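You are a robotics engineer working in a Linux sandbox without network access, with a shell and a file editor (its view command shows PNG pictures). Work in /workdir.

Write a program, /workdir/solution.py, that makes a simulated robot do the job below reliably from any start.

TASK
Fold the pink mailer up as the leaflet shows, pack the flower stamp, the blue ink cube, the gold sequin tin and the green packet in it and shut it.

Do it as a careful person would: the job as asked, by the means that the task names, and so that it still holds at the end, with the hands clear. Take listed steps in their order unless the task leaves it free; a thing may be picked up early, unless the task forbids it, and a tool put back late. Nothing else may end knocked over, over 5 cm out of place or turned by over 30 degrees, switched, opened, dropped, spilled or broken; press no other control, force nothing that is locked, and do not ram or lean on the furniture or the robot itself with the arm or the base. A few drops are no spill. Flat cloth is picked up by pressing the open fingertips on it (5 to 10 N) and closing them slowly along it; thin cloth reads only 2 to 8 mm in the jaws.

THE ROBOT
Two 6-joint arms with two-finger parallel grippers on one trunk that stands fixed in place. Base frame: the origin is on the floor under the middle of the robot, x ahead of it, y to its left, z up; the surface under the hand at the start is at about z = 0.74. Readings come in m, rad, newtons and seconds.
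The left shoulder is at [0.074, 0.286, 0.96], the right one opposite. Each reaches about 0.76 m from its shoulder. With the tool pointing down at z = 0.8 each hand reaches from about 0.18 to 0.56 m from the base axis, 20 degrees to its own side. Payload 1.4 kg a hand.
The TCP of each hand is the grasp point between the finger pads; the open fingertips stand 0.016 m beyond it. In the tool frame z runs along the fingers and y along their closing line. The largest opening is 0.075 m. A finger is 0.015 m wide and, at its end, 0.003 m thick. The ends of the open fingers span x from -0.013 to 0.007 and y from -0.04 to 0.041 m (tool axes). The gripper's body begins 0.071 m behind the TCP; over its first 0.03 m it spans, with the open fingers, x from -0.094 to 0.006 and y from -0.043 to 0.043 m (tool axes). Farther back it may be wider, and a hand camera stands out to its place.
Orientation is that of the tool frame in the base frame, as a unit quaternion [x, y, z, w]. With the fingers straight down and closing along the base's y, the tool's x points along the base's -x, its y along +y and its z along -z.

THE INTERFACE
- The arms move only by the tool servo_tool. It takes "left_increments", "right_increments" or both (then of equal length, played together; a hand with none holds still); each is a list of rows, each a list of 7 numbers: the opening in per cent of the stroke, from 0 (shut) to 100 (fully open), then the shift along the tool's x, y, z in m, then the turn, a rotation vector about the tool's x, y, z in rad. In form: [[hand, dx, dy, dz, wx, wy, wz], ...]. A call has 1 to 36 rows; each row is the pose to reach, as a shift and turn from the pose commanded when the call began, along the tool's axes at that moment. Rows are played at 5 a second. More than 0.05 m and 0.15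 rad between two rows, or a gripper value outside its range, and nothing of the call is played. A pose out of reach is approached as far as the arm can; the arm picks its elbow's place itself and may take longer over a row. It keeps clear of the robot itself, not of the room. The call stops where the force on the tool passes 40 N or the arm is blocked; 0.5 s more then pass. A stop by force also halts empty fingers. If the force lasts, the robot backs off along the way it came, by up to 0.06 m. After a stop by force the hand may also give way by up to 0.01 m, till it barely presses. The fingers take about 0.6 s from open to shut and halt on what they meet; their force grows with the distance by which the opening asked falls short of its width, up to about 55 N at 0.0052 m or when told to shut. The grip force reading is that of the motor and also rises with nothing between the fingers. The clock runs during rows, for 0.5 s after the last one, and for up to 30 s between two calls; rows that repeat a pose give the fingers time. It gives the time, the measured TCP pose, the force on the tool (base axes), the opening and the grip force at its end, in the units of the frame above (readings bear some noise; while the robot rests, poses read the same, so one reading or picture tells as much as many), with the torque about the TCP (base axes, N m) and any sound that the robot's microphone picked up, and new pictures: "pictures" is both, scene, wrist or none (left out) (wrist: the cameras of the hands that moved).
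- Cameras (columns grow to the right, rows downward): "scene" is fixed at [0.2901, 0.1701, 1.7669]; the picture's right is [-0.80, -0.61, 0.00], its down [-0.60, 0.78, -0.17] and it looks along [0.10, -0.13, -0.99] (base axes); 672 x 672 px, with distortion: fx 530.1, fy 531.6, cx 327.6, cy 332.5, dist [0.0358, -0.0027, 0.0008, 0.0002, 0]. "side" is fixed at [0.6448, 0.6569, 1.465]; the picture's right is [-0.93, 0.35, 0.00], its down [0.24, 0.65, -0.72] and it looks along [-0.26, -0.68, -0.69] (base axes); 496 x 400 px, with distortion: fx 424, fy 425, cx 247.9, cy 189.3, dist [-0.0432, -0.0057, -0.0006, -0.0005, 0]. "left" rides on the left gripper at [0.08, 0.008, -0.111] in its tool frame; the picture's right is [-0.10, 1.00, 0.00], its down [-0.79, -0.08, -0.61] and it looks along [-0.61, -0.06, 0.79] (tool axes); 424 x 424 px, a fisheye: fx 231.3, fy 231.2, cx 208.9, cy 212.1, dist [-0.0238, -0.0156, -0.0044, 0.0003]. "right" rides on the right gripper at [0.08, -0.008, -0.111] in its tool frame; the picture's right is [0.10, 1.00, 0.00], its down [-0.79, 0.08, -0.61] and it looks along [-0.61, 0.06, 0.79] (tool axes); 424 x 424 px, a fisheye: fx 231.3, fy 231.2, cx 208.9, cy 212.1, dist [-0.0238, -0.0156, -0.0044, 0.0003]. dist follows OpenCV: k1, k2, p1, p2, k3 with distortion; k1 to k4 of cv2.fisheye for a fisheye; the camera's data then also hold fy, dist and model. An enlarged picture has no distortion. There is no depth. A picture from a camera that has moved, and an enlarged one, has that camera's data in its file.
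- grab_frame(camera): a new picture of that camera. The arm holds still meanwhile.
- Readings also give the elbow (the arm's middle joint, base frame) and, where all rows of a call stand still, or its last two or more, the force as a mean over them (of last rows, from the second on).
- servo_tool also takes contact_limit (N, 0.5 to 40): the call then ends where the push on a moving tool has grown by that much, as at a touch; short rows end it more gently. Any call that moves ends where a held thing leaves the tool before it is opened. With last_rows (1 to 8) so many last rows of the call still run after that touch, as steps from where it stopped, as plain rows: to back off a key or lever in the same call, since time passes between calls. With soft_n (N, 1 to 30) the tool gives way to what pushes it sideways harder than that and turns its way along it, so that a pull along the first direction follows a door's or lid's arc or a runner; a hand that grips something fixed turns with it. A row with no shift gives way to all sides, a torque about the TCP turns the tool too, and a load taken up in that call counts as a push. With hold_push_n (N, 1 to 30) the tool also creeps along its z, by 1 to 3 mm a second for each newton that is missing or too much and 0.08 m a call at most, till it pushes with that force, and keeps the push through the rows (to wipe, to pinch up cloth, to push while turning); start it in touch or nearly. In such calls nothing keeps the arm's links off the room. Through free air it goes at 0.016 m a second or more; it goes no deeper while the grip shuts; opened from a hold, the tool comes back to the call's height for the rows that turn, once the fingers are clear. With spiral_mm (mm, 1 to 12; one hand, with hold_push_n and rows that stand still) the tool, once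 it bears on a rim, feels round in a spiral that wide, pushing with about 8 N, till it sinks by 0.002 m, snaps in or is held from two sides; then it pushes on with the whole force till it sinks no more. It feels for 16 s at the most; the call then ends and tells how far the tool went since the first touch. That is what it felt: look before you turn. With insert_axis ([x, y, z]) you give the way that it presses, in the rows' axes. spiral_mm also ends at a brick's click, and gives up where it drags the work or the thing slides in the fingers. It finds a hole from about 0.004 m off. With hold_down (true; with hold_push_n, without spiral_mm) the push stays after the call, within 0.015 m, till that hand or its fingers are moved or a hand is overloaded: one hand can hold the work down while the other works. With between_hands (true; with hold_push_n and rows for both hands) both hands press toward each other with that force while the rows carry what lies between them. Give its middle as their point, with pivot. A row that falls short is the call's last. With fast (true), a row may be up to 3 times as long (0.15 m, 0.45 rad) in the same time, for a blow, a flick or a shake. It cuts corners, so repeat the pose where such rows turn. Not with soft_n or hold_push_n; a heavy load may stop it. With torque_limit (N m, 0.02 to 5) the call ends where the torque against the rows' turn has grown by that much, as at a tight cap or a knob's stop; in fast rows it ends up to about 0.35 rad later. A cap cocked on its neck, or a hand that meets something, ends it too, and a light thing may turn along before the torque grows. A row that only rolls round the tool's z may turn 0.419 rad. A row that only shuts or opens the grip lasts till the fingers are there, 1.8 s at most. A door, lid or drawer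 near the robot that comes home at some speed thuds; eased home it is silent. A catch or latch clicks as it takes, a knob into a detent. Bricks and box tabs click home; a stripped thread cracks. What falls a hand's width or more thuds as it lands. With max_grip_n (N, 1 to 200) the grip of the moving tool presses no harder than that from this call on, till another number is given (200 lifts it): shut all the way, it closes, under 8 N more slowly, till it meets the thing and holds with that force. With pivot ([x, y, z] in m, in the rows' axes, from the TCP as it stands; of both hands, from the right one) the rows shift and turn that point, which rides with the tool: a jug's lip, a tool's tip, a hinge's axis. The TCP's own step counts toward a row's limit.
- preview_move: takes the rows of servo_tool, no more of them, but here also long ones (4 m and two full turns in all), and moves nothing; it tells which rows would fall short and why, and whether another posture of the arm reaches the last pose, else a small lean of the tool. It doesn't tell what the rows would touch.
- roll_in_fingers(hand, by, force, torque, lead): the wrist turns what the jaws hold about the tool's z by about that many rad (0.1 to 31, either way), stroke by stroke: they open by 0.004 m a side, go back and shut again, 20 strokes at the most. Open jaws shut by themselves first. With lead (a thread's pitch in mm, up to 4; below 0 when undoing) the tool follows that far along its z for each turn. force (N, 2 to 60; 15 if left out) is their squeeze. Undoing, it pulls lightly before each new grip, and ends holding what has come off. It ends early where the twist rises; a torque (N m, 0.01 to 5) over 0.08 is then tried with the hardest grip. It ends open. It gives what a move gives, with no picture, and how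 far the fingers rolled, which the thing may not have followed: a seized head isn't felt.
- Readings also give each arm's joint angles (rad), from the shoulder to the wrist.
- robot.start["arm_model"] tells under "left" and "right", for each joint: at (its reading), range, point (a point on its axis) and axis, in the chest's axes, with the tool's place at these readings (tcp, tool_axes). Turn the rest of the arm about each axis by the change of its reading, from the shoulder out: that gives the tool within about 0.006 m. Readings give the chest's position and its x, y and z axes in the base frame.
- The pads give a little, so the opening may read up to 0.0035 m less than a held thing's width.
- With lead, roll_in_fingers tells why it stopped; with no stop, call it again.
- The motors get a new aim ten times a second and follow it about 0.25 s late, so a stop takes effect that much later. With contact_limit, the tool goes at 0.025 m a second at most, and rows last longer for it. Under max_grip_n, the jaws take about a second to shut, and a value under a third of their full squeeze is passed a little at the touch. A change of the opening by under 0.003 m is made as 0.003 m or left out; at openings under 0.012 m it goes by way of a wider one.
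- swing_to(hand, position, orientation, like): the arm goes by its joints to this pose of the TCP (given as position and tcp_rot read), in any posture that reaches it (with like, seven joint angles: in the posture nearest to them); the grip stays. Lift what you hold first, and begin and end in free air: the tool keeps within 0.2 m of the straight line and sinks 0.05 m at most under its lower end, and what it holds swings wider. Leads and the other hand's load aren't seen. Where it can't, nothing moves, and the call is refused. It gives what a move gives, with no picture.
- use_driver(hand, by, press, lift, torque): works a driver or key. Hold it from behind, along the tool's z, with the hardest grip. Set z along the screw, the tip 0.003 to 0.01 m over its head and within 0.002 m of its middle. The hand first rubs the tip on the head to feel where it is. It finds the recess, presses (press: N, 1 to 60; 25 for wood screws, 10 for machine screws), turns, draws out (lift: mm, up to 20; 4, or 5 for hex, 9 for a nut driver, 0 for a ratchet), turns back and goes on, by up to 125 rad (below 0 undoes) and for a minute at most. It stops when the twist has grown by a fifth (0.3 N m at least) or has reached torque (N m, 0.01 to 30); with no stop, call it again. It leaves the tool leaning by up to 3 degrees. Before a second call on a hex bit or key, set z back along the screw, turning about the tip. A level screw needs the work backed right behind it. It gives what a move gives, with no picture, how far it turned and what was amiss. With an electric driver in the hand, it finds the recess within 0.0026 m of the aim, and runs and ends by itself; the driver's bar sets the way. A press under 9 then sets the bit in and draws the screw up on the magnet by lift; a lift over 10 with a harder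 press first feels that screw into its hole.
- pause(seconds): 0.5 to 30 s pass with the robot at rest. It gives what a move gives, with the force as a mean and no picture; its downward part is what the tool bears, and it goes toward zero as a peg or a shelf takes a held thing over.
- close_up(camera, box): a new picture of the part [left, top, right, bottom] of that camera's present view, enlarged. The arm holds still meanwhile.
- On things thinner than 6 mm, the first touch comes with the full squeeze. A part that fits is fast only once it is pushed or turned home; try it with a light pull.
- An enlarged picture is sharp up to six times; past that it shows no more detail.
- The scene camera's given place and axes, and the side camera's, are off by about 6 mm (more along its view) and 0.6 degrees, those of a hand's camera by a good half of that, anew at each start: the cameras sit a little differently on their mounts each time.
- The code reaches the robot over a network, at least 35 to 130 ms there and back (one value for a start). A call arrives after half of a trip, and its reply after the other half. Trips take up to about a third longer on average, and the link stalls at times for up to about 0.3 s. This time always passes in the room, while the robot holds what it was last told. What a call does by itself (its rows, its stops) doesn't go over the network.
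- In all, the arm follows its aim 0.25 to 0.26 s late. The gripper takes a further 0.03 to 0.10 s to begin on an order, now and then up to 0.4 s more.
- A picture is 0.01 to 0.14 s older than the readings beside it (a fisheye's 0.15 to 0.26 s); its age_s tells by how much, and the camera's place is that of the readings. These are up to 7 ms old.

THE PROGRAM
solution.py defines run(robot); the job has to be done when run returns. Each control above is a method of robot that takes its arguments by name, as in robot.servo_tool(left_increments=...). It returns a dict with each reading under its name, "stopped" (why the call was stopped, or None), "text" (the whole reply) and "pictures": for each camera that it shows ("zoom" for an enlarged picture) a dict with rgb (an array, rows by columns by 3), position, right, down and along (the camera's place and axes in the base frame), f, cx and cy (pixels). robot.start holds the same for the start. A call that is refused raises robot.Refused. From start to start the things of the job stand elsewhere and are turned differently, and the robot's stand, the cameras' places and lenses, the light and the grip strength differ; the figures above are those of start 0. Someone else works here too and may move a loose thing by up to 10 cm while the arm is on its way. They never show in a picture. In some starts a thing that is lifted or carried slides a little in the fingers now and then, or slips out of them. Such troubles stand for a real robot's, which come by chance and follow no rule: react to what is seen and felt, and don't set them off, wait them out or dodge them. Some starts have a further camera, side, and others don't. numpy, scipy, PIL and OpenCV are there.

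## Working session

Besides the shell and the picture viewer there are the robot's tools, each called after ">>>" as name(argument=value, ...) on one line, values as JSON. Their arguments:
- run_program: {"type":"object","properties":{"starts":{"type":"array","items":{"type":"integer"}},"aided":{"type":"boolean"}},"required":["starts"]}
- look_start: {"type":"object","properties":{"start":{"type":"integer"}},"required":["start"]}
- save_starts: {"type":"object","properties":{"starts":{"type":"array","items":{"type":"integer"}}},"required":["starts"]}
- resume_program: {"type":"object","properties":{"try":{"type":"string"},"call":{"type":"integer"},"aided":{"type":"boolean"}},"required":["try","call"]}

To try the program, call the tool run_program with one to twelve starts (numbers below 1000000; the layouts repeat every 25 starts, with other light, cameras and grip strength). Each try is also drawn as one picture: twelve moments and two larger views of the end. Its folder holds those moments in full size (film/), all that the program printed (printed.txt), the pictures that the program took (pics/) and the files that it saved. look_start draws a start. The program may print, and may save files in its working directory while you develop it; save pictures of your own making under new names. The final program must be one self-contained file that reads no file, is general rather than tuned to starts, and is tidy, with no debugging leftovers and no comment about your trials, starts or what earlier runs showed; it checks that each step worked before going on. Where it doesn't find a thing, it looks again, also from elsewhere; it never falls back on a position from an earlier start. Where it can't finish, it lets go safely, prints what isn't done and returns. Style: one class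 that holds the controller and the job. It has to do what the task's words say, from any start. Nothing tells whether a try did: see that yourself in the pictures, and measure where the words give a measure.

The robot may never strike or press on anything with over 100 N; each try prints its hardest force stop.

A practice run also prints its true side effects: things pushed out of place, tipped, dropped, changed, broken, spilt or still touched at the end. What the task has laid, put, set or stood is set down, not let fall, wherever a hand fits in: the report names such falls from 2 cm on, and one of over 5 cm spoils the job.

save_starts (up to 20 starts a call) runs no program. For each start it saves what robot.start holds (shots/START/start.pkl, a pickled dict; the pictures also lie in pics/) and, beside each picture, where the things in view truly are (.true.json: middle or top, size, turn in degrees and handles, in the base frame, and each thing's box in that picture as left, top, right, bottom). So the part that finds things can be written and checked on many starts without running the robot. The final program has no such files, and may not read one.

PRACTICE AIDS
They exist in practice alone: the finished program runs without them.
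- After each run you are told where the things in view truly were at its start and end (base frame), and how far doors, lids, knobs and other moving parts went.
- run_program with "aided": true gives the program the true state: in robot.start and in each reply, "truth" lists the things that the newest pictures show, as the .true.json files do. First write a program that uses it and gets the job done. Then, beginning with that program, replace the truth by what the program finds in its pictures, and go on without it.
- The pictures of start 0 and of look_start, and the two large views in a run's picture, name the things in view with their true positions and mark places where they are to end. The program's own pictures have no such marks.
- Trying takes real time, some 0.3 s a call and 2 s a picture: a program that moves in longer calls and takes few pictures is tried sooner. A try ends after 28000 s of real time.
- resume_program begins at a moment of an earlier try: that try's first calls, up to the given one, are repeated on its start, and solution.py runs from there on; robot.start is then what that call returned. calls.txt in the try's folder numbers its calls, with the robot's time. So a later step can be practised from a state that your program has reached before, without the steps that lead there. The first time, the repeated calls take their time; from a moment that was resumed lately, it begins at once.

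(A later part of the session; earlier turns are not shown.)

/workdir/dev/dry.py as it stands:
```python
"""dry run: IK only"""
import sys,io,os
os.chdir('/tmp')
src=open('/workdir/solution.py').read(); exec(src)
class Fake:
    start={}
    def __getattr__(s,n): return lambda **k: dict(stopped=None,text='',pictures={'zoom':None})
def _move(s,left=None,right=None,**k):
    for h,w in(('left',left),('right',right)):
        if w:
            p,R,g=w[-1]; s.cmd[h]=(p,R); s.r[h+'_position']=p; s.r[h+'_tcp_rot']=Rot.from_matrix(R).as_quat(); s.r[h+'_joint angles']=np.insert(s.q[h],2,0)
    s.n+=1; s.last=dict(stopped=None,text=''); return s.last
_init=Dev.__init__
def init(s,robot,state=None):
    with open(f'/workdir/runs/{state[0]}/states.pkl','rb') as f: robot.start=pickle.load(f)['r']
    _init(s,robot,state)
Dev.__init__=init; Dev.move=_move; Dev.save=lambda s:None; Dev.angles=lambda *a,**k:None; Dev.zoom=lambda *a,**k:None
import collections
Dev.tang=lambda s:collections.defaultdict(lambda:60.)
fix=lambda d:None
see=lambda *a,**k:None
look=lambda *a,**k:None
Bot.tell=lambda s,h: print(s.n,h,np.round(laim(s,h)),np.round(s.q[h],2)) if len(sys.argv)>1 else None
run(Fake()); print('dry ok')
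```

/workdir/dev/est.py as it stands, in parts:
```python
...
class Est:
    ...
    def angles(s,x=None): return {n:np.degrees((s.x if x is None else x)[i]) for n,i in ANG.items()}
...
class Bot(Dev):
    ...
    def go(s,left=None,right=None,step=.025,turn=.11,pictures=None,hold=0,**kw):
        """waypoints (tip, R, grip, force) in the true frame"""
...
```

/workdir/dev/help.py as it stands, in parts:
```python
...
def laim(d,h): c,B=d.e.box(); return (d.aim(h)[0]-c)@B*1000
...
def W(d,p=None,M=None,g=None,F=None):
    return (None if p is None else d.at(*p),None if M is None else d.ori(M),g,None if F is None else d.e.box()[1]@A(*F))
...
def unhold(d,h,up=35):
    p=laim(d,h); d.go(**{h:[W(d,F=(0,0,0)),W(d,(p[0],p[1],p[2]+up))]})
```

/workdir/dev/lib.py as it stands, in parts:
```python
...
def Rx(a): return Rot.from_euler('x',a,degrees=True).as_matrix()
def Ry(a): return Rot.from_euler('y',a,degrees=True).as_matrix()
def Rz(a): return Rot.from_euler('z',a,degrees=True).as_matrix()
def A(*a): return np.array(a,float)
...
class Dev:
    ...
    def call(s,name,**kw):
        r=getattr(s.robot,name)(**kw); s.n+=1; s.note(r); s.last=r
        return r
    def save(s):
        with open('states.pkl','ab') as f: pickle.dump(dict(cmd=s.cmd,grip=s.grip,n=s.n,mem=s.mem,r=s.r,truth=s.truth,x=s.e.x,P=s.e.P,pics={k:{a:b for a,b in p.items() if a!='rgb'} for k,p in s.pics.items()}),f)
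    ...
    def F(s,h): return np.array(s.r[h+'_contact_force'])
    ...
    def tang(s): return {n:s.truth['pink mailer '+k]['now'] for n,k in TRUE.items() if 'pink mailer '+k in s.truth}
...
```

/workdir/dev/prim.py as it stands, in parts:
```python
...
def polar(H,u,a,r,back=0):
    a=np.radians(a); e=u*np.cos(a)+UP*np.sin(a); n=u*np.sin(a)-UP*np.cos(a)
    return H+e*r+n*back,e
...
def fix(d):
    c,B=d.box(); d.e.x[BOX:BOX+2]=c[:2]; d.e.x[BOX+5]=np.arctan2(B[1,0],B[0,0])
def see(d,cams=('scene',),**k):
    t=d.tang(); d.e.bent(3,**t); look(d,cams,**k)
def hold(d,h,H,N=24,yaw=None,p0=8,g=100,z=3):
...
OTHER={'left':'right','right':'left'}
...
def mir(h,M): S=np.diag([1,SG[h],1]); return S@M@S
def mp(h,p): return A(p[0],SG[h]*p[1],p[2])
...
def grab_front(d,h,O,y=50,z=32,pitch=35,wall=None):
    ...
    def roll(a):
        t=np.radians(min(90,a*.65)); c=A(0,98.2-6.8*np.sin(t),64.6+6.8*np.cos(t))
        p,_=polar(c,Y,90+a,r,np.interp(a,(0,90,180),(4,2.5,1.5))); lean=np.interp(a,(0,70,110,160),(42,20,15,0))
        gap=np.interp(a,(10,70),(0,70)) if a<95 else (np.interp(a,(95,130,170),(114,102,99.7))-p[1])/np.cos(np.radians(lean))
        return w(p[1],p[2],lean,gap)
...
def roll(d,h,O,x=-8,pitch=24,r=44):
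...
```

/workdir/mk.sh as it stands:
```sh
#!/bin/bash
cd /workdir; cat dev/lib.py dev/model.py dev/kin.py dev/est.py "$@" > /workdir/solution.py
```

>>> resume_program(try="059_start12", call=127, aided=true)

```text
start 12: the program ran to its end; ended at 313 s after 8 calls; force stops 0; side effects: swap box front is still touched; swap box right side is still touched; swap box right inner is still touched; picture: runs/061_start12/film.png
truly, at the start (base frame, m): pink mailer middle [0.445, 0.045, 0.741], turned -89.0 degrees; flower stamp middle [0.395, -0.292, 0.757], turned -95.0 degrees; pink mailer inside top [0.449, 0.045, 0.743], turned -89.0 degrees; blue ink cube middle [0.467, -0.305, 0.757], turned -109.0 degrees; gold sequin tin middle [0.54, -0.319, 0.757], turned -101.0 degrees; green packet middle [0.611, -0.332, 0.757], turned -97.0 degrees; pink mailer front wall middle [0.353, 0.043, 0.741], turned to 0.0 degrees (shut 90.0, open 0.0); pink mailer right front ear middle [0.357, -0.08, 0.741], turned to -0.0 degrees (shut 90.0, open 0.0); pink mailer left front ear middle [0.351, 0.165, 0.741], turned to -0.0 degrees (shut 90.0, open 0.0); pink mailer right outer wall middle [0.449, -0.085, 0.741], turned to 0.0 degrees (shut 90.0, open 0.0); pink mailer left outer wall middle [0.442, 0.175, 0.741], turned to 0.0 degrees (shut 90.0, open 0.0); swap goods board middle [0.503, -0.312, 0.744], turned -101.0 degrees; pink mailer right inner wall middle [0.45, -0.154, 0.741], turned to 0.0 degrees (shut 90.0, open 0.0); pink mailer right wall top middle [0.449, -0.12, 0.741], turned to 0.0 degrees (shut 90.0, open 0.0); pink mailer left wall top middle [0.441, 0.21, 0.741], turned to 0.0 degrees (shut 90.0, open 0.0); pink mailer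 left inner wall middle [0.441, 0.244, 0.741], turned to 0.0 degrees (shut 90.0, open 0.0)
truly, at the end (base frame, m): pink mailer middle [0.409, 0.142, 0.741], turned -87.0 degrees; flower stamp middle [0.395, -0.292, 0.757], turned -95.0 degrees; pink mailer inside top [0.413, 0.142, 0.743], turned -87.0 degrees; blue ink cube middle [0.467, -0.305, 0.757], turned -109.0 degrees; gold sequin tin middle [0.54, -0.319, 0.757], turned -101.0 degrees; green packet middle [0.611, -0.332, 0.757], turned -97.0 degrees; pink mailer right inner wall middle [0.414, 0.05, 0.777], turned to 121.7 degrees (shut 90.0, open 0.0); pink mailer right outer wall middle [0.414, 0.044, 0.773], turned to 90.4 degrees (shut 90.0, open 0.0); pink mailer right wall top middle [0.414, 0.047, 0.806], turned to 57.7 degrees (shut 90.0, open 0.0); pink mailer right front ear middle [0.378, 0.045, 0.774], turned to 89.9 degrees (shut 90.0, open 0.0); pink mailer left front ear middle [0.368, 0.235, 0.774], turned to 89.2 degrees (shut 90.0, open 0.0); pink mailer right back ear middle [0.453, 0.049, 0.775], turned to 90.0 degrees (shut 90.0, open 0.0); pink mailer front wall middle [0.346, 0.139, 0.773], turned to 85.6 degrees (shut 90.0, open 0.0); pink mailer left outer wall middle [0.403, 0.272, 0.742], turned to 0.6 degrees (shut 90.0, open 0.0); pink mailer left back ear middle [0.443, 0.24, 0.775], turned to 88.0 degrees (shut 90.0, open 0.0); pink mailer right lid wing middle [0.493, 0.035, 0.864], turned to 1.3 degrees (shut 90.0, open 0.0)
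truly, parts that move: pink mailer front wall turns from 90 (shut) to 0 (open) degrees: 0 at the start, 0 to 89.4 on the way, 85.6 at the end; pink mailer right front ear turns from 90 (shut) to 0 (open) degrees: -0 at the start, -0 to 96 on the way, 89.9 at the end; pink mailer left front ear turns from 90 (shut) to 0 (open) degrees: -0 at the start, -0 to 89.2 on the way, 89.2 at the end; pink mailer right outer wall turns from 90 (shut) to 0 (open) degrees: 0 at the start, 0 to 90.4 on the way, 90.4 at the end; pink mailer left outer wall turns from 90 (shut) to 0 (open) degrees: 0 at the start, 0 to 0.8 on the way, 0.6 at the end; pink mailer right inner wall turns from 90 (shut) to 0 (open) degrees: 0 at the start, 0 to 121.8 on the way, 121.7 at the end; pink mailer right wall top turns from 90 (shut) to 0 (open) degrees: 0 at the start, 0 to 57.7 on the way, 57.7 at the end; pink mailer left wall top turns from 90 (shut) to 0 (open) degrees: 0 at the start, 0 to 0 on the way, 0 at the end
#128 t=304.3 r tip=[ 21.3 -80.2  37.6] err=[-0.7  8.5  5.6] rot=1.7 F=[-8.9 -2.3 13.1] gap=24.9
   ang: front=86.8 back=77.6 lid=0.4* fearR=92.3 bearR=89.4 outerR=89.6 topR=39.7 innerR=113.1 | [0.401, 0.142, 0.741] 4.0 0
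#129 t=305.9 r tip=[ 27.  -81.2  36.2] err=[ 5.   9.5 12.2] rot=2.5 F=[-9.6 -2.8 19.8] gap=21.0
   ang: front=85.6 back=78.7 lid=0.4* fearR=90.9 bearR=89.5 outerR=89.6 topR=44.0 innerR=114.6 | [0.407, 0.143, 0.741] 4.0 0
   ang: front=85.6 back=78.7 lid=0.4* fearR=90.9 bearR=89.5 outerR=89.6 topR=44.1 innerR=114.6 | [0.407, 0.143, 0.741] 4.0 0
#131 t=307.9 r tip=[ 27.5 -82.9  34.8] err=[ 5.5  9.3 10.8] rot=2.6 F=[-9.3 -4.1 18.8] gap=16.5
   ang: front=85.6 back=80.1 lid=0.4* fearR=90.0 bearR=89.5 outerR=89.7 topR=51.2 innerR=115.3 | [0.407, 0.143, 0.741] 4.0 0
#132 t=309.3 r tip=[ 27.5 -84.3  34.2] err=[ 5.5  9.4 10.2] rot=2.8 F=[-6.9 -1.9 13.5] gap=13.4
   ang: front=85.6 back=81.0 lid=0.4* fearR=89.6 bearR=89.7 outerR=89.8 topR=54.9 innerR=116.5 | [0.407, 0.143, 0.741] 4.0 0
STOPPED stopped in row 4 (right hand): the held thing left the tool; the commanded pose is now the
#134 t=311.8 r tip=[ 29.  -87.1  33.8] err=[7.  8.1 9.8] rot=2.8 F=[-0.8  3.5 10.7] gap=8.1
   ang: front=85.6 back=81.0* lid=0.4* fearR=89.9 bearR=90.0 outerR=90.4 topR=57.7 innerR=121.8 | [0.409, 0.142, 0.742] 3.0 0
#135 t=313.1 r tip=[ 28.7 -87.5  33.1] err=[ 6.7  7.7 12.1] rot=2.8 F=[-3.3  1.3 13.7] gap=8.1
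   ang: front=85.6 back=81.0* lid=0.4* fearR=89.9 bearR=90.0 outerR=90.4 topR=57.7 innerR=121.7 | [0.409, 0.142, 0.742] 3.0 0
```

```bash
cd /workdir; cat runs/061*/printed.txt | cut -c1-150
```

```text
#128 t=304.3 r tip=[ 21.3 -80.2  37.6] err=[-0.7  8.5  5.6] rot=1.7 F=[-8.9 -2.3 13.1] gap=24.9
   ang: front=86.8 back=77.6 lid=0.4* fearR=92.3 bearR=89.4 outerR=89.6 topR=39.7 innerR=113.1 | [0.401, 0.142, 0.741] 4.0 0
#129 t=305.9 r tip=[ 27.  -81.2  36.2] err=[ 5.   9.5 12.2] rot=2.5 F=[-9.6 -2.8 19.8] gap=21.0
   ang: front=85.6 back=78.7 lid=0.4* fearR=90.9 bearR=89.5 outerR=89.6 topR=44.0 innerR=114.6 | [0.407, 0.143, 0.741] 4.0 0
   ang: front=85.6 back=78.7 lid=0.4* fearR=90.9 bearR=89.5 outerR=89.6 topR=44.1 innerR=114.6 | [0.407, 0.143, 0.741] 4.0 0
#131 t=307.9 r tip=[ 27.5 -82.9  34.8] err=[ 5.5  9.3 10.8] rot=2.6 F=[-9.3 -4.1 18.8] gap=16.5
   ang: front=85.6 back=80.1 lid=0.4* fearR=90.0 bearR=89.5 outerR=89.7 topR=51.2 innerR=115.3 | [0.407, 0.143, 0.741] 4.0 0
#132 t=309.3 r tip=[ 27.5 -84.3  34.2] err=[ 5.5  9.4 10.2] rot=2.8 F=[-6.9 -1.9 13.5] gap=13.4
   ang: front=85.6 back=81.0 lid=0.4* fearR=89.6 bearR=89.7 outerR=89.8 topR=54.9 innerR=116.5 | [0.407, 0.143, 0.741] 4.0 0
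STOPPED stopped in row 4 (right hand): the held thing left the tool; the commanded pose is now the
#134 t=311.8 r tip=[ 29.  -87.1  33.8] err=[7.  8.1 9.8] rot=2.8 F=[-0.8  3.5 10.7] gap=8.1
   ang: front=85.6 back=81.0* lid=0.4* fearR=89.9 bearR=90.0 outerR=90.4 topR=57.7 innerR=121.8 | [0.409, 0.142, 0.742] 3.0 0
#135 t=313.1 r tip=[ 28.7 -87.5  33.1] err=[ 6.7  7.7 12.1] rot=2.8 F=[-3.3  1.3 13.7] gap=8.1
   ang: front=85.6 back=81.0* lid=0.4* fearR=89.9 bearR=90.0 outerR=90.4 topR=57.7 innerR=121.7 | [0.409, 0.142, 0.742] 3.0 0
```

```bash
cd /workdir; cat > dev/prim2.py <<'E'
def ear(d,h,end,O,wait=5,r=44,u=30):
    d.off[h]=A(0,0,.016); wall=d.tang()['back' if end>0 else 'front']
    def w(a,out=0,up=0,F=0):
        th=wall-np.interp(a,(90,150),(0,12)); E=A(end*np.cos(np.radians(th)),0,np.sin(np.radians(th))); V=A(-end*E[2],0,end*E[0])
        c,s=np.cos(np.radians(a)),np.sin(np.radians(a)); n=Y*s-V*c
        p=A(end*61.5,94.8+out,1.5)+E*u+r*(Y*c+V*s)+n*(6 if end>0 else 4); p[2]=max(p[2],24)+up
        M=Rx(-np.interp(a,(60,100,135),(50,25,8)))@Ry(-np.interp(a,(0,60,100,135),(15,45,45,39))) if end>0 else Rz(-90)@Ry(-33)
        return W(d,mp(h,p),mir(h,M),0,mp(h,-n*F))
    a0=-35 if end>0 else -42; top=148 if end>0 else 146
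    d.go(**{h:[w(a0,70 if end>0 else 30,75),w(a0,45 if end>0 else 10,10),w(a0)]})
    d.go(**{h:[w(a,F=1) for a in np.linspace(a0,90,9)[1:]]},step=.015,pictures='wrist'); d.angles(O)
    d.go(**{h:[w(a,F=1.3) for a in np.linspace(90,top,6)[1:]]},step=.015,pictures='wrist',hold=1); d.angles(O)
    d.call('pause',seconds=wait)
    d.go(**{h:[w(a) for a in np.linspace(top,70,6)[1:]]+[w(70,15,10),w(70,25,75)]},pictures='both'); d.angles(O)
def press_ears(d,h,O,lean=5,N=12):
    M=Rz(-90)@Ry(-lean); d.off[h]=A(-.045,0,.016-.036)
    def w(z,gap,F=0): return W(d,mp(h,(0,94.8,z)),mir(h,M),gap/.75,(0,0,-F))
    d.go(**{h:[w(120,75),w(76,75)]},pictures='wrist'); d.angles(O)
    d.go(**{h:[w(69,72),w(67,54),w(62,34)]},step=.002,pictures='wrist'); d.angles(O)
    d.go(**{h:[w(56,16)]},step=.002,pictures='wrist',hold=1); d.angles(O)
    for z in (54,52,50,48,46):
        d.go(**{h:[w(z,14)]},hold=1,pictures='wrist'); d.angles(O)
        if d.F(h)[2]>N: break
def under(d,h,O,tilt,x=-8):
    o=OTHER[h]; d.off[h]=A(0,0,.016); M=mir(h,Rx(-42)@Ry(-10))
    d.go(**{h:[W(d,mp(h,(x,255,90)),M,0),W(d,mp(h,(x,255,12)))]}); d.go(**{o:[tilt(7)]},pictures='both',turn=.06); d.angles(O)
    d.go(**{h:[W(d,mp(h,(x,214,9)))]},step=.01,pictures='wrist'); d.go(**{o:[tilt(0)]},turn=.04,pictures='wrist'); d.angles(O)
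def lift(d,h,O,x=-8,pitch=24):
    def up(a): t=a/90; p,_=polar(A(x,98.2,1.5),Y,a,116-2*t,4*t); return W(d,mp(h,p),mir(h,Rx(-42)@Ry(-10-(pitch-10)*min(1,1.5*t))),0)
    d.go(**{h:[up(a) for a in np.linspace(4,50,6)[1:]]},step=.012,pictures='wrist'); d.angles(O)
    d.go(**{h:[up(a) for a in np.linspace(50,90,6)[1:]]},step=.012,pictures='both'); d.angles(O)
E
cat > dev/e42.py <<'E'
def run(robot):
    d=Bot(robot,('057_start12',87)); O='front back wingL fearL bearL fearR bearR'; h='left'
    ear(d,h,-1,O)
    unhold(d,'right',90)
    d.go(left=[W(d,(-20,170,120)),W(d,(0,205,60),Rz(-90)@Ry(-30),100)],right=[W(d,(20,-230,110))],pictures='both'); d.angles(O)
    fix(d); see(d,('left','right','scene'))
    hold(d,'left',(0,212),yaw=-90,p0=30,N=27)
    h='right'
    ear(d,h,1,O); ear(d,h,-1,O)
    unhold(d,'left',90); d.go(left=[W(d,(0,212,110))],right=[W(d,(-20,-200,130))],pictures='both'); d.angles(O)
    O='front back fearL bearL fearR bearR outerR topR innerR'
    fix(d); see(d,('left','right','scene'))
    tilt=grab_front(d,'left',O); under(d,h,O,tilt)
    d.go(left=[W(d,g=60)],hold=2,max_grip_n=200); p=laim(d,'left'); d.go(left=[W(d,p+A(-4,10,50)),W(d,(-20,130,130))],pictures='both'); d.angles(O); fix(d)
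    press_ears(d,'left',O)
    lift(d,h,O); roll(d,h,O); d.save()
E
./mk.sh dev/help.py dev/prim.py dev/prim2.py dev/e42.py; python3 dev/dry.py
```

```text
   posture left 0
0.0
dry ok
```

>>> resume_program(try="057_start12", call=87, aided=true)

```text
start 12: the program ran to its end; ended at 312 s after 46 calls; force stops 0; side effects: swap box is still touched; picture: runs/062_start12/film.png
truly, at the start (base frame, m): pink mailer middle [0.445, 0.045, 0.741], turned -89.0 degrees; flower stamp middle [0.395, -0.292, 0.757], turned -95.0 degrees; pink mailer inside top [0.449, 0.045, 0.743], turned -89.0 degrees; blue ink cube middle [0.467, -0.305, 0.757], turned -109.0 degrees; gold sequin tin middle [0.54, -0.319, 0.757], turned -101.0 degrees; green packet middle [0.611, -0.332, 0.757], turned -97.0 degrees; pink mailer front wall middle [0.353, 0.043, 0.741], turned to 0.0 degrees (shut 90.0, open 0.0); pink mailer right front ear middle [0.357, -0.08, 0.741], turned to -0.0 degrees (shut 90.0, open 0.0); pink mailer left front ear middle [0.351, 0.165, 0.741], turned to -0.0 degrees (shut 90.0, open 0.0); pink mailer right outer wall middle [0.449, -0.085, 0.741], turned to 0.0 degrees (shut 90.0, open 0.0); pink mailer left outer wall middle [0.442, 0.175, 0.741], turned to 0.0 degrees (shut 90.0, open 0.0); swap goods board middle [0.503, -0.312, 0.744], turned -101.0 degrees; pink mailer right inner wall middle [0.45, -0.154, 0.741], turned to 0.0 degrees (shut 90.0, open 0.0); pink mailer right wall top middle [0.449, -0.12, 0.741], turned to 0.0 degrees (shut 90.0, open 0.0); pink mailer left wall top middle [0.441, 0.21, 0.741], turned to 0.0 degrees (shut 90.0, open 0.0); pink mailer left inner wall middle [0.441, 0.244, 0.741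], turned to 0.0 degrees (shut 90.0, open 0.0)
truly, at the end (base frame, m): pink mailer middle [0.448, 0.172, 0.741], turned -80.0 degrees; flower stamp middle [0.395, -0.292, 0.757], turned -95.0 degrees; pink mailer inside top [0.452, 0.173, 0.743], turned -80.0 degrees; blue ink cube middle [0.467, -0.305, 0.757], turned -109.0 degrees; gold sequin tin middle [0.54, -0.319, 0.757], turned -101.0 degrees; green packet middle [0.611, -0.332, 0.757], turned -97.0 degrees; pink mailer left outer wall middle [0.426, 0.3, 0.742], turned to 0.3 degrees (shut 90.0, open 0.0); pink mailer left back ear middle [0.48, 0.276, 0.78], turned to 86.3 degrees (shut 90.0, open 0.0); pink mailer left front ear middle [0.36, 0.28, 0.772], turned to 14.2 degrees (shut 90.0, open 0.0); pink mailer left wall top middle [0.42, 0.334, 0.742], turned to 1.0 degrees (shut 90.0, open 0.0); pink mailer right front ear middle [0.397, 0.039, 0.769], turned to 2.8 degrees (shut 90.0, open 0.0); pink mailer right inner wall middle [0.482, -0.018, 0.763], turned to -0.7 degrees (shut 90.0, open 0.0); pink mailer left inner wall middle [0.414, 0.368, 0.743], turned to 0.2 degrees (shut 90.0, open 0.0); pink mailer right wall top middle [0.477, 0.01, 0.744], turned to 33.9 degrees (shut 90.0, open 0.0); pink mailer right outer wall middle [0.471, 0.044, 0.742], turned to 0.3 degrees (shut 90.0, open 0.0); pink mailer right back ear middle [0.513, 0.088, 0.78], turned to 91.2 degrees (shut 90.0, open 0.0)
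truly, parts that move: pink mailer front wall turns from 90 (shut) to 0 (open) degrees: 0 at the start, 0 to 104.1 on the way, 60.2 at the end; pink mailer right front ear turns from 90 (shut) to 0 (open) degrees: -0 at the start, -1.2 to 5.2 on the way, 2.8 at the end; pink mailer left front ear turns from 90 (shut) to 0 (open) degrees: -0 at the start, -1.2 to 33.7 on the way, 14.2 at the end; pink mailer right outer wall turns from 90 (shut) to 0 (open) degrees: 0 at the start, 0 to 3.7 on the way, 0.3 at the end; pink mailer left outer wall turns from 90 (shut) to 0 (open) degrees: 0 at the start, -9.2 to 9.7 on the way, 0.3 at the end; pink mailer right inner wall turns from 90 (shut) to 0 (open) degrees: 0 at the start, -0.7 to 13.2 on the way, -0.7 at the end; pink mailer right wall top turns from 90 (shut) to 0 (open) degrees: 0 at the start, -0.4 to 67.8 on the way, 33.9 at the end; pink mailer left wall top turns from 90 (shut) to 0 (open) degrees: 0 at the start, -0.2 to 4 on the way, 1 at the end
t=0.2 F=[ 1.2 -0.2  0.4] gap=15.4
   ang: front=80.1* back=63.7* fearL=13.4 bearL=87.0 fearR=3.1 bearR=91.7* outerR=2.3 topR=1.6 innerR=1.6 | [0.449, 0.124, 0.742] 9.0 0
#124 t=294.4 l tip=[-1.1 93.9 46. ] err=[-1.1 -0.9 -2. ] rot=0.3 F=[-0.6  1.   0.1] gap=15.4
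   ang: front=80.1* back=63.7* fearL=13.4 bearL=87.0 fearR=3.1 bearR=91.7* outerR=2.3 topR=1.6 innerR=1.6 | [0.449, 0.124, 0.742] 9.0 0
#125 t=295.4 l tip=[-1.2 93.8 43.8] err=[-1.2 -1.  -2.2] rot=0.3 F=[-1.9  0.8  2.2] gap=15.4
   ang: front=80.1* back=63.7* fearL=13.4 bearL=87.0 fearR=3.1 bearR=91.7* outerR=2.3 topR=1.6 innerR=1.6 | [0.449, 0.124, 0.742] 9.0 0
#126 t=298.0 r tip=[  -8.7 -178.9   81.4] err=[-0.7 -5.1 -6.6] rot=1.5 F=[ 1.1 -1.4 -1.7] gap=0.0
   ang: front=67.4 back=63.7* fearL=14.9 bearL=86.6 fearR=4.1 bearR=91.7* outerR=3.1 topR=12.7 innerR=11.8 | [0.447, 0.156, 0.758] 9.0 9
#127 t=300.6 r tip=[  -7.6 -107.3  110.7] err=[ 0.5 -5.2 -4.9] rot=1.2 F=[-0.5 -1.2 -0.3] gap=0.0
   ang: front=60.2 back=63.7* fearL=16.2 bearL=86.3 fearR=5.2 bearR=91.7* outerR=3.7 topR=67.8 innerR=13.2 | [0.446, 0.171, 0.758] 9.0 10
#128 t=302.4 r tip=[ -7.6 -81.7  91.1] err=[0.4 2.1 0.4] rot=0.2 F=[ 0.7 -0.4  0.3] gap=46.2
   ang: front=60.2* back=63.7* fearL=14.2 bearL=86.3 fearR=2.8 bearR=91.3 outerR=0.3 topR=33.9 innerR=-0.7 | [0.448, 0.172, 0.741] 10.0 0
#129 t=304.0 r tip=[ -9.1 -81.3  58.1] err=[-1.   0.5 -2. ] rot=0.4 F=[-0.9 -0.8 -0.5] gap=69.7
   ang: front=60.2* back=63.7* fearL=14.2 bearL=86.3 fearR=2.8 bearR=91.3 outerR=0.3 topR=33.9 innerR=-0.7 | [0.448, 0.172, 0.741] 10.0 0
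#130 t=305.6 r tip=[ -6.8 -78.2  34. ] err=[ 1.2  1.  -1. ] rot=0.6 F=[-1.1 -0.3  0.1] gap=46.2
   ang: front=60.2* back=63.7* fearL=14.2 bearL=86.3 fearR=2.8 bearR=91.3 outerR=0.3 topR=33.9 innerR=-0.7 | [0.448, 0.172, 0.741] 10.0 0
#131 t=307.2 r tip=[ -7.  -88.6  19.9] err=[ 1.   0.6 -2.6] rot=0.6 F=[0.4 0.2 0.1] gap=21.3
   ang: front=60.2* back=63.7* fearL=14.2 bearL=86.3 fearR=2.8 bearR=91.3 outerR=0.3 topR=33.9 innerR=-0.7 | [0.448, 0.172, 0.741] 10.0 0
#132 t=310.1 r tip=[ -8.1 -94.1  20.1] err=[-0.   0.7 -3.9] rot=0.2 F=[ 1.7  1.  -0.2] gap=6.7
   ang: front=60.2* back=63.7* fearL=14.2 bearL=86.3 fearR=2.8 bearR=91.3 outerR=0.3 topR=33.9 innerR=-0.7 | [0.448, 0.172, 0.741] 10.0 0
0.0
#133 t=312.1 r tip=[ -7.8 -94.   95.6] err=[ 0.2  0.8 -4.4] rot=0.4 F=[-0.4 -0.1 -0.6] gap=29.7
   ang: front=60.2* back=63.7* fearL=14.2 bearL=86.3 fearR=2.8 bearR=91.2 outerR=0.3 topR=33.9 innerR=-0.7 | [0.448, 0.172, 0.741] 10.0 0
```

```bash
cd /workdir; cat runs/062*/printed.txt | cut -c1-170 | head -62
```

```text
#88 t=208.4 l tip=[-99.  123.3  22.1] err=[-0.3 -1.5 -3.2] rot=0.4 F=[0.3 0.5 0.3] gap=0.0
#89 t=210.6 l tip=[-37.5 112.3  32. ] err=[-14.   13.5  -6.8] rot=5.0 F=[-1.9  6.7  3.2] gap=0.0
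   ang: front=79.9* back=61.7* fearL=33.7 bearL=86.9 wingL=13.0* fearR=-1.2 bearR=0.6 | [0.414, 0.119, 0.746] 4.0 2
#90 t=212.4 l tip=[-50.1  99.5  29.2] err=[ -3.7  39.  -10.4] rot=10.5 F=[ 0.9 22.3 17.7] gap=0.0
   ang: front=100.7 back=61.7* fearL=23.7 bearL=86.9 wingL=13.0* fearR=-1.2 bearR=0.6* | [0.414, 0.113, 0.743] 4.0 1
#92 t=220.3 l tip=[-28.4 137.5 108.1] err=[-1.  -1.1 -5. ] rot=0.4 F=[ 0.  -0.9 -1.5] gap=0.0
   ang: front=99.9* back=61.7* fearL=13.8 bearL=86.8 wingL=13.0* fearR=-1.2 bearR=0.6 | [0.42, 0.113, 0.742] 3.0 0
#93 t=222.5 r tip=[   1.2 -212.9   88.1] err=[ 1.2 -0.9 -4.9] rot=0.4 F=[ 0.5  0.1 -2.1] gap=75.0
#94 t=224.1 l tip=[ -3.6 204.8  56.9] err=[-3.6 -0.2 -3.1] rot=0.3 F=[-1.2 -0.7  0.6] gap=74.8
#94 t=224.1 r tip=[  21.6 -230.5  109.1] err=[ 1.6 -0.5 -0.9] rot=0.4 F=[-1.1 -0.3 -0.2] gap=75.0
   ang: front=99.9* back=61.7* fearL=13.8 bearL=86.8 wingL=13.0* fearR=-1.2* bearR=0.6 | [0.42, 0.114, 0.741] 3.0 0
   look [(464, 293), (388, 234), (481, 362)] [0.4205 0.1144 0.74  ] 2.47
   posture left 0
#95 t=225.6 l tip=[ -3.9 211.    8.3] err=[-3.9 -1.  -2.7] rot=0.5 F=[-0.5  0.1  0.5] gap=74.8
#96 t=227.2 l tip=[ -3.  211.2   1.3] err=[-3.  -0.8 -1.7] rot=0.3 F=[-1.7  5.  22.4] gap=74.5
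#97 t=227.9 l tip=[ -3.3 211.7   0.9] err=[-3.3 -0.3 -2.1] rot=0.5 F=[-4.   3.5 24.3] gap=74.5
#98 t=232.7 r tip=[ 101.1 -128.8   21.9] err=[-1.1 -1.4 -2.1] rot=0.3 F=[-1.6 -1.6  1.3] gap=0.0
#99 t=235.9 r tip=[ 36.3 -99.6  45.9] err=[-0.7  1.2 -2.9] rot=0.3 F=[-0.4 -0.8 -1.1] gap=0.0
   ang: front=99.9* back=61.7* fearL=13.8 bearL=86.8* wingL=13.0* fearR=-1.2 bearR=84.5 | [0.42, 0.114, 0.743] 3.0 1
#100 t=237.9 r tip=[ 62.2 -57.9  41.4] err=[ 3.2  2.7 -1.3] rot=0.4 F=[-2.6 -2.   0.2] gap=0.0
   ang: front=99.9* back=58.9 fearL=13.8 bearL=86.8* wingL=13.0* fearR=-1.2* bearR=156.9 | [0.42, 0.114, 0.742] 3.0 0
#102 t=246.7 r tip=[  40.1 -140.8  119. ] err=[-1.  -0.3 -2.6] rot=0.3 F=[ 0.6  0.2 -0.9] gap=0.0
   ang: front=99.9* back=58.9* fearL=13.8 bearL=86.8 wingL=13.0* fearR=-1.2 bearR=91.9 | [0.42, 0.114, 0.742] 3.0 0
#103 t=251.5 r tip=[ -88.7 -124.6   34.1] err=[-0.4  0.3 -2.5] rot=0.1 F=[-0.5 -1.   0.9] gap=0.0
#104 t=253.7 r tip=[ -24.4 -104.6   21. ] err=[-11.4  -5.8  -3. ] rot=3.3 F=[-4.  -2.4  1. ] gap=0.0
   ang: front=104.1 back=58.9* fearL=13.6 bearL=86.8* wingL=13.0* fearR=4.2 bearR=91.8 | [0.445, 0.114, 0.742] 9.0 0
#105 t=255.5 r tip=[-40.9 -61.3  28. ] err=[-6.6 -0.8 -4.2] rot=1.7 F=[-1.7 -0.2 -0.1] gap=0.0
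   ang: front=93.2 back=58.9* fearL=13.5 bearL=86.8 wingL=13.0* fearR=3.2 bearR=91.8 | [0.446, 0.114, 0.742] 9.0 0
#107 t=263.4 r tip=[ -17.6 -137.5   96.1] err=[-0.6  1.1 -3.1] rot=0.7 F=[ 0.4 -0.1 -0.5] gap=0.0
   ang: front=93.2* back=58.9* fearL=13.5 bearL=86.8 wingL=13.0* fearR=3.1 bearR=91.7 | [0.448, 0.114, 0.742] 9.0 0
#108 t=265.4 l tip=[ -2.5 211.   89. ] err=[-2.5 -1.  -4. ] rot=0.4 F=[ 0.1 -0.3 -0.5] gap=74.8
#109 t=266.8 l tip=[ -2.4 210.4 106.6] err=[-2.4 -1.6 -3.4] rot=0.3 F=[ 0.3 -0.4 -0.1] gap=74.8
#109 t=266.8 r tip=[ -20.4 -199.6  126.9] err=[-0.4  0.4 -3.1] rot=0.2 F=[0.8 0.6 0.5] gap=0.0
   ang: front=93.2* back=58.9* fearL=13.5 bearL=86.8 wingL=13.1 fearR=3.1 bearR=91.7* | [0.448, 0.114, 0.742] 9.0 0
   look [(424, 310), (452, 333), (487, 354)] [0.4487 0.1141 0.74  ] 9.11
#110 t=269.8 l tip=[-57.4  49.2  30.6] err=[ 2.3 -0.8 -1.4] rot=0.1 F=[0.2 0.7 0.3] gap=44.8
#111 t=272.8 l tip=[-59.8  49.7  29.3] err=[ 2.8 -0.3 -2.7] rot=0.4 F=[ 0.2 -0.   0.1] gap=2.5
   ang: front=89.7 back=63.0 fearL=13.4 bearL=86.7 fearR=3.1 bearR=91.7* outerR=0.1* topR=1.0 innerR=0.3 | [0.45, 0.115, 0.742] 10.0 0
#112 t=277.0 r tip=[  -9.  -255.1   11.4] err=[-1.  -0.1 -0.6] rot=0.2 F=[-0.7 -0.1  0.4] gap=0.0
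#113 t=278.2 l tip=[-60.2  53.5  35.8] err=[ 2.4 -0.7 -1.9] rot=0.6 F=[-1.4 -1.1  2. ] gap=2.5
   ang: front=89.6 back=63.1 fearL=13.4 bearL=86.7 fearR=3.1 bearR=91.7* outerR=0.0 topR=1.0 innerR=0.3 | [0.449, 0.115, 0.753] 9.0 5
#114 t=279.8 r tip=[  -8.3 -213.6    7. ] err=[-0.3  0.4 -2.1] rot=0.2 F=[ 0.6  1.1 -0.3] gap=0.0
#115 t=281.2 l tip=[-61.8  47.7  30.9] err=[ 0.8 -2.3 -1.1] rot=0.8 F=[-0.8  1.9  1.7] gap=2.5
   ang: front=89.6 back=63.1* fearL=13.4 bearL=86.7 fearR=3.0 bearR=91.7 outerR=2.4 topR=9.2 innerR=8.3 | [0.449, 0.114, 0.743] 10.0 1
#116 t=282.8 l tip=[-62.5  49.4  29.6] err=[ 0.1 -0.6 -2.4] rot=0.1 F=[-1.1  1.  -0. ] gap=44.5
#117 t=284.7 l tip=[-19.9 129.  127.4] err=[ 0.1 -1.  -2.6] rot=0.5 F=[-1.5  0.6 -0.6] gap=44.5
   ang: front=80.1* back=63.7* fearL=13.4 bearL=86.7 fearR=3.1 bearR=91.7* outerR=1.9 topR=1.7 innerR=1.7 | [0.449, 0.122, 0.745] 9.0 3
#118 t=286.7 l tip=[ 0.8 94.8 74.3] err=[ 0.8  0.  -1.7] rot=0.4 F=[-0.4 -0.5  0.2] gap=75.0
   ang: front=80.1* back=63.7* fearL=13.4 bearL=86.7 fearR=3.1 bearR=91.7* outerR=1.7 topR=1.7 innerR=1.6 | [0.449, 0.123, 0.745] 9.0 3
#119 t=288.9 l tip=[ 0.2 94.1 60.2] err=[ 0.2 -0.7 -1.8] rot=0.1 F=[-0.   0.4  1. ] gap=34.2
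   ang: front=80.1* back=63.7* fearL=13.4 bearL=91.6 fearR=3.1 bearR=91.7* outerR=2.3 topR=1.6 innerR=1.6 | [0.449, 0.124, 0.742] 10.0 0
#120 t=290.5 l tip=[-0.6 93.9 54.1] err=[-0.6 -0.9 -1.9] rot=0.2 F=[-0.3  0.7  0.4] gap=15.4
   ang: front=80.1* back=63.7* fearL=13.4 bearL=87.0 fearR=3.1 bearR=91.7* outerR=2.3 topR=1.6 innerR=1.6 | [0.449, 0.124, 0.742] 9.0 0
#121 t=291.5 l tip=[-0.8 94.1 52. ] err=[-0.7 -0.7 -2. ] rot=0.2 F=[-0.4  1.1  0.2] gap=15.4
   ang: front=80.1* back=63.7* fearL=13.4 bearL=87.0 fearR=3.1 bearR=91.7* outerR=2.3 topR=1.6 innerR=1.6 | [0.449, 0.124, 0.742] 9.0 0
#122 t=292.5 l tip=[-0.7 94.4 49.8] err=[-0.7 -0.4 -2.2] rot=0.2 F=[ 0.3 -0.4  0.9] gap=15.4
   ang: front=80.1* back=63.7* fearL=13.4 bearL=87.0 fearR=3.1 bearR=91.7* outerR=2.3 topR=1.6 innerR=1.6 | [0.449, 0.124, 0.742] 9.0 0
#123 t=293.5 l tip=[-0.7 94.5 47.7] err=[-0.6 -0.3 -2.3] rot=0.2 F=[ 1.2 -0.2  0.4] gap=15.4
   ang: front=80.1* back=63.7* fearL=13.4 bearL=87.0 fearR=3.1 bearR=91.7* outerR=2.3 topR=1.6 innerR=1.6 | [0.449, 0.124, 0.742] 9.0 0
#124 t=294.4 l tip=[-1.1 93.9 46. ] err=[-1.1 -0.9 -2. ] rot=0.3 F=[-0.6  1.   0.1] gap=15.4
   ang: front=80.1* back=63.7* fearL=13.4 bearL=87.0 fearR=3.1 bearR=91.7* outerR=2.3 topR=1.6 innerR=1.6 | [0.449, 0.124, 0.742] 9.0 0
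#125 t=295.4 l tip=[-1.2 93.8 43.8] err=[-1.2 -1.  -2.2] rot=0.3 F=[-1.9  0.8  2.2] gap=15.4
```

```bash
cd /workdir; cat >> dev/prim2.py <<'E'
def grab_front(d,h,O,y=55,z=32,pitch=35,wall=None,to=86):
    d.off[h]=A(0,0,.016); wall=wall or d.tang()['front']; M=mir(h,Rz(-90)@Ry(-pitch))
    def w(lean,gap,y=y,z=z): return W(d,mp(h,(-61.5-z/np.tan(np.radians(lean)),y,z)),Ry(lean-90)@M if gap<10 else M,gap/.75)
    d.go(**{h:[w(80,40,y+25,105),w(wall-4,40,y+10,70),w(wall,40)]})
    d.go(**{h:[w(wall,20),w(to,8),w(to,0)]},hold=3,max_grip_n=30)
    def tilt(a,F=0):
        T=Rx(-a); p=A(0,98.2,0)+T@(A(-61.5-z/np.tan(np.radians(to)),y,z)-A(0,98.2,0))
        return W(d,mp(h,p),mir(h,T)@Ry(to-90)@M,None,(0,0,-F))
    d.go(**{h:[tilt(0,4)]},pictures='wrist'); d.angles(O)
    return tilt
def drop_front(d,h):
    p=laim(d,h); d.go(**{h:[W(d,F=(0,0,0)),W(d,g=45),W(d),W(d),W(d,p+mp(h,(-4,10,45))),W(d,mp(h,(-40,150,130)))]},max_grip_n=200,pictures='both')
def ear(d,h,end,O,wait=5,r=44,u=30,wall=None):
    d.off[h]=A(0,0,.016); wall=wall or d.tang()['back' if end>0 else 'front']
    def w(a,out=0,up=0,F=0):
        th=wall-np.interp(a,(90,150),(0,12))*(end>0); E=A(end*np.cos(np.radians(th)),0,np.sin(np.radians(th))); V=A(-end*E[2],0,end*E[0])
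        c,s=np.cos(np.radians(a)),np.sin(np.radians(a)); n=Y*s-V*c
        p=A(end*61.5,94.8+out,1.5)+E*u+r*(Y*c+V*s)+n*(6 if end>0 else 4); p[2]=max(p[2],24)+up
        M=Rx(-np.interp(a,(60,100,135),(50,25,8)))@Ry(-np.interp(a,(0,60,100,135),(15,45,45,39))) if end>0 else Rz(-90)@Ry(-33)
        return W(d,mp(h,p),mir(h,M),0,mp(h,-n*F))
    a0=-35 if end>0 else -42; top=148 if end>0 else 150
    d.go(**{h:[w(a0,70 if end>0 else 30,75),w(a0,45 if end>0 else 10,10),w(a0)]})
    d.go(**{h:[w(a,F=1) for a in np.linspace(a0,90,9)[1:]]},step=.015,pictures='wrist'); d.angles(O)
    d.go(**{h:[w(a,F=1.3) for a in np.linspace(90,top,6)[1:]]},step=.015,pictures='wrist',hold=1); d.angles(O)
    d.call('pause',seconds=wait)
    d.go(**{h:[w(a) for a in np.linspace(top,70,6)[1:]]+[w(70,15,10),w(70,25,75)]},pictures='both'); d.angles(O)
E
cat > dev/e43.py <<'E'
def run(robot):
    d=Bot(robot,('055_start12',79)); O='front back wingL fearL bearL fearR bearR'; h='left'
    see(d,('left','right','scene'))
    grab_front(d,'right',O); fix(d)
    ear(d,h,1,O); ear(d,h,-1,O,wall=86); fix(d)
    tilt=grab_front(d,'left',O,wall=86); drop_front(d,'right'); d.angles(O); fix(d)
    h='right'
    ear(d,h,1,O); ear(d,h,-1,O,wall=86); fix(d)
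    O='front back fearL bearL fearR bearR outerR topR innerR'
    under(d,h,O,tilt)
    drop_front(d,'left'); d.angles(O); fix(d)
    press_ears(d,'left',O)
    d.save()
E
./mk.sh dev/help.py dev/prim.py dev/prim2.py dev/e43.py; python3 dev/dry.py
```

```text
dry ok
```

>>> resume_program(try="055_start12", call=79, aided=true)

```text
start 12: the program ran to its end; ended at 290 s after 40 calls; force stops 0; side effects: swap box left front ear is still touched; swap box right inner is still touched; picture: runs/063_start12/film.png
truly, at the start (base frame, m): pink mailer middle [0.445, 0.045, 0.741], turned -89.0 degrees; flower stamp middle [0.395, -0.292, 0.757], turned -95.0 degrees; pink mailer inside top [0.449, 0.045, 0.743], turned -89.0 degrees; blue ink cube middle [0.467, -0.305, 0.757], turned -109.0 degrees; gold sequin tin middle [0.54, -0.319, 0.757], turned -101.0 degrees; green packet middle [0.611, -0.332, 0.757], turned -97.0 degrees; pink mailer front wall middle [0.353, 0.043, 0.741], turned to 0.0 degrees (shut 90.0, open 0.0); pink mailer right front ear middle [0.357, -0.08, 0.741], turned to -0.0 degrees (shut 90.0, open 0.0); pink mailer left front ear middle [0.351, 0.165, 0.741], turned to -0.0 degrees (shut 90.0, open 0.0); pink mailer right outer wall middle [0.449, -0.085, 0.741], turned to 0.0 degrees (shut 90.0, open 0.0); pink mailer left outer wall middle [0.442, 0.175, 0.741], turned to 0.0 degrees (shut 90.0, open 0.0); swap goods board middle [0.503, -0.312, 0.744], turned -101.0 degrees; pink mailer right inner wall middle [0.45, -0.154, 0.741], turned to 0.0 degrees (shut 90.0, open 0.0); pink mailer right wall top middle [0.449, -0.12, 0.741], turned to 0.0 degrees (shut 90.0, open 0.0); pink mailer left wall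 top middle [0.441, 0.21, 0.741], turned to 0.0 degrees (shut 90.0, open 0.0); pink mailer left inner wall middle [0.441, 0.244, 0.741], turned to 0.0 degrees (shut 90.0, open 0.0)
truly, at the end (base frame, m): pink mailer middle [0.411, 0.127, 0.743], turned -84.0 degrees; flower stamp middle [0.395, -0.292, 0.757], turned -95.0 degrees; pink mailer inside top [0.415, 0.127, 0.744], turned -84.0 degrees; blue ink cube middle [0.467, -0.305, 0.757], turned -109.0 degrees; gold sequin tin middle [0.54, -0.319, 0.757], turned -101.0 degrees; green packet middle [0.611, -0.332, 0.757], turned -97.0 degrees; pink mailer left outer wall middle [0.397, 0.256, 0.742], turned to 0.8 degrees (shut 90.0, open 0.0); pink mailer left wall top middle [0.394, 0.291, 0.742], turned to 0.2 degrees (shut 90.0, open 0.0); pink mailer right inner wall middle [0.433, -0.071, 0.753], turned to 1.8 degrees (shut 90.0, open 0.0); pink mailer left front ear middle [0.363, 0.209, 0.775], turned to 107.7 degrees (shut 90.0, open 0.0); pink mailer left back ear middle [0.453, 0.229, 0.781], turned to 87.0 degrees (shut 90.0, open 0.0); pink mailer left inner wall middle [0.39, 0.325, 0.742], turned to 0.0 degrees (shut 90.0, open 0.0); pink mailer right wall top middle [0.429, -0.037, 0.748], turned to 1.9 degrees (shut 90.0, open 0.0); pink mailer right outer wall middle [0.425, -0.002, 0.746], turned to 3.2 degrees (shut 90.0, open 0.0); pink mailer right front ear middle [0.383, 0.031, 0.777], turned to 94.6 degrees (shut 90.0, open 0.0); pink mailer front wall middle [0.346, 0.12, 0.774], turned to 82.1 degrees (shut 90.0, open 0.0)
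truly, parts that move: pink mailer front wall turns from 90 (shut) to 0 (open) degrees: 0 at the start, 0 to 85.9 on the way, 82.1 at the end; pink mailer right front ear turns from 90 (shut) to 0 (open) degrees: -0 at the start, -1.2 to 161.7 on the way, 94.6 at the end; pink mailer left front ear turns from 90 (shut) to 0 (open) degrees: -0 at the start, -1.2 to 162.9 on the way, 107.7 at the end; pink mailer right outer wall turns from 90 (shut) to 0 (open) degrees: 0 at the start, 0 to 8.2 on the way, 3.2 at the end; pink mailer left outer wall turns from 90 (shut) to 0 (open) degrees: 0 at the start, 0 to 6.1 on the way, 0.8 at the end; pink mailer right inner wall turns from 90 (shut) to 0 (open) degrees: 0 at the start, 0 to 3.5 on the way, 1.8 at the end; pink mailer right wall top turns from 90 (shut) to 0 (open) degrees: 0 at the start, -0.3 to 4.1 on the way, 1.9 at the end; pink mailer left wall top turns from 90 (shut) to 0 (open) degrees: 0 at the start, 0 to 0.2 on the way, 0.2 at the end
7 fearL=95.3 bearL=86.9 fearR=94.7* bearR=89.8* outerR=0.1 topR=-0.3 innerR=0.2 | [0.411, 0.118, 0.753] 6.0 6
#109 t=274.8 r tip=[  -7.6 -213.7    7.6] err=[ 0.5  0.3 -1.4] rot=0.2 F=[-1.1  0.7 -0.2] gap=0.0
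#110 t=276.2 l tip=[-63.4  54.3  30.1] err=[ 0.3 -0.7 -1.9] rot=0.4 F=[-0.   0.6  0.2] gap=2.5
   ang: front=85.2 back=59.7* fearL=95.3 bearL=86.9 fearR=94.7 bearR=89.8 outerR=8.2 topR=4.1 innerR=3.5 | [0.411, 0.117, 0.742] 6.0 1
#111 t=279.2 l tip=[-40.1 149.3 128.6] err=[-0.1 -0.7 -1.4] rot=0.4 F=[-0.1 -0.4 -0.1] gap=33.3
   ang: front=85.2* back=59.7* fearL=93.5 bearL=86.9 fearR=94.6 bearR=89.7 outerR=3.2 topR=2.5 innerR=2.4 | [0.41, 0.122, 0.749] 6.0 7
#112 t=281.2 l tip=[-1.2 94.5 73.2] err=[-1.2 -0.3 -2.8] rot=0.2 F=[-0.7 -0.1  0.8] gap=75.0
   ang: front=85.2* back=59.7* fearL=93.7 bearL=86.9 fearR=94.6 bearR=89.7* outerR=2.7 topR=2.1 innerR=2.1 | [0.411, 0.124, 0.749] 6.0 7
#113 t=283.4 l tip=[-0.5 95.1 58.9] err=[-0.5  0.3 -3.1] rot=0.2 F=[-1.2 -0.2  0.8] gap=33.6
   ang: front=85.2* back=59.7* fearL=95.9 bearL=87.0 fearR=94.6 bearR=89.7* outerR=3.0 topR=2.0 innerR=1.9 | [0.411, 0.125, 0.744] 6.0 1
#114 t=285.0 l tip=[-0.8 94.7 54.1] err=[-0.8 -0.1 -1.9] rot=0.2 F=[-0.4 -0.6  1.3] gap=15.7
   ang: front=80.3 back=59.7* fearL=96.0 bearL=87.0 fearR=94.6 bearR=89.7* outerR=2.7 topR=1.9 innerR=1.8 | [0.411, 0.127, 0.743] 6.0 1
#115 t=286.0 l tip=[-0.8 94.7 52.3] err=[-0.8 -0.1 -1.7] rot=0.2 F=[-0.4  0.5  0.4] gap=15.7
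   ang: front=80.3 back=59.7* fearL=97.5 bearL=87.0 fearR=94.6 bearR=89.7* outerR=2.8 topR=1.9 innerR=1.8 | [0.411, 0.127, 0.743] 6.0 1
#116 t=286.9 l tip=[-0.5 94.8 50.9] err=[-0.4 -0.  -1.1] rot=0.2 F=[0.1 0.2 1. ] gap=15.7
   ang: front=80.3 back=59.7* fearL=98.8 bearL=87.0 fearR=94.6 bearR=89.7* outerR=2.8 topR=1.9 innerR=1.8 | [0.411, 0.127, 0.743] 6.0 1
#117 t=287.9 l tip=[ 0.8 93.9 48.4] err=[ 0.8 -0.9 -1.6] rot=0.2 F=[-0.3 -0.7  1.7] gap=15.7
   ang: front=81.3 back=59.7* fearL=102.0 bearL=87.0 fearR=94.6 bearR=89.7* outerR=2.9 topR=1.9 innerR=1.8 | [0.411, 0.127, 0.743] 6.0 1
#118 t=288.9 l tip=[ 1.3 93.9 46.4] err=[ 1.3 -0.9 -1.6] rot=0.3 F=[0.3 0.2 1.6] gap=15.7
   ang: front=81.8 back=59.7* fearL=104.5 bearL=87.0 fearR=94.6 bearR=89.7* outerR=3.0 topR=1.9 innerR=1.8 | [0.411, 0.127, 0.743] 6.0 1
#119 t=289.9 l tip=[ 1.2 93.5 44.2] err=[ 1.2 -1.3 -1.8] rot=0.3 F=[-0.6  0.6  1.3] gap=15.7
   ang: front=82.1 back=59.7* fearL=107.7 bearL=87.0 fearR=94.6 bearR=89.7* outerR=3.2 topR=1.9 innerR=1.8 | [0.411, 0.127, 0.743] 6.0 1
```

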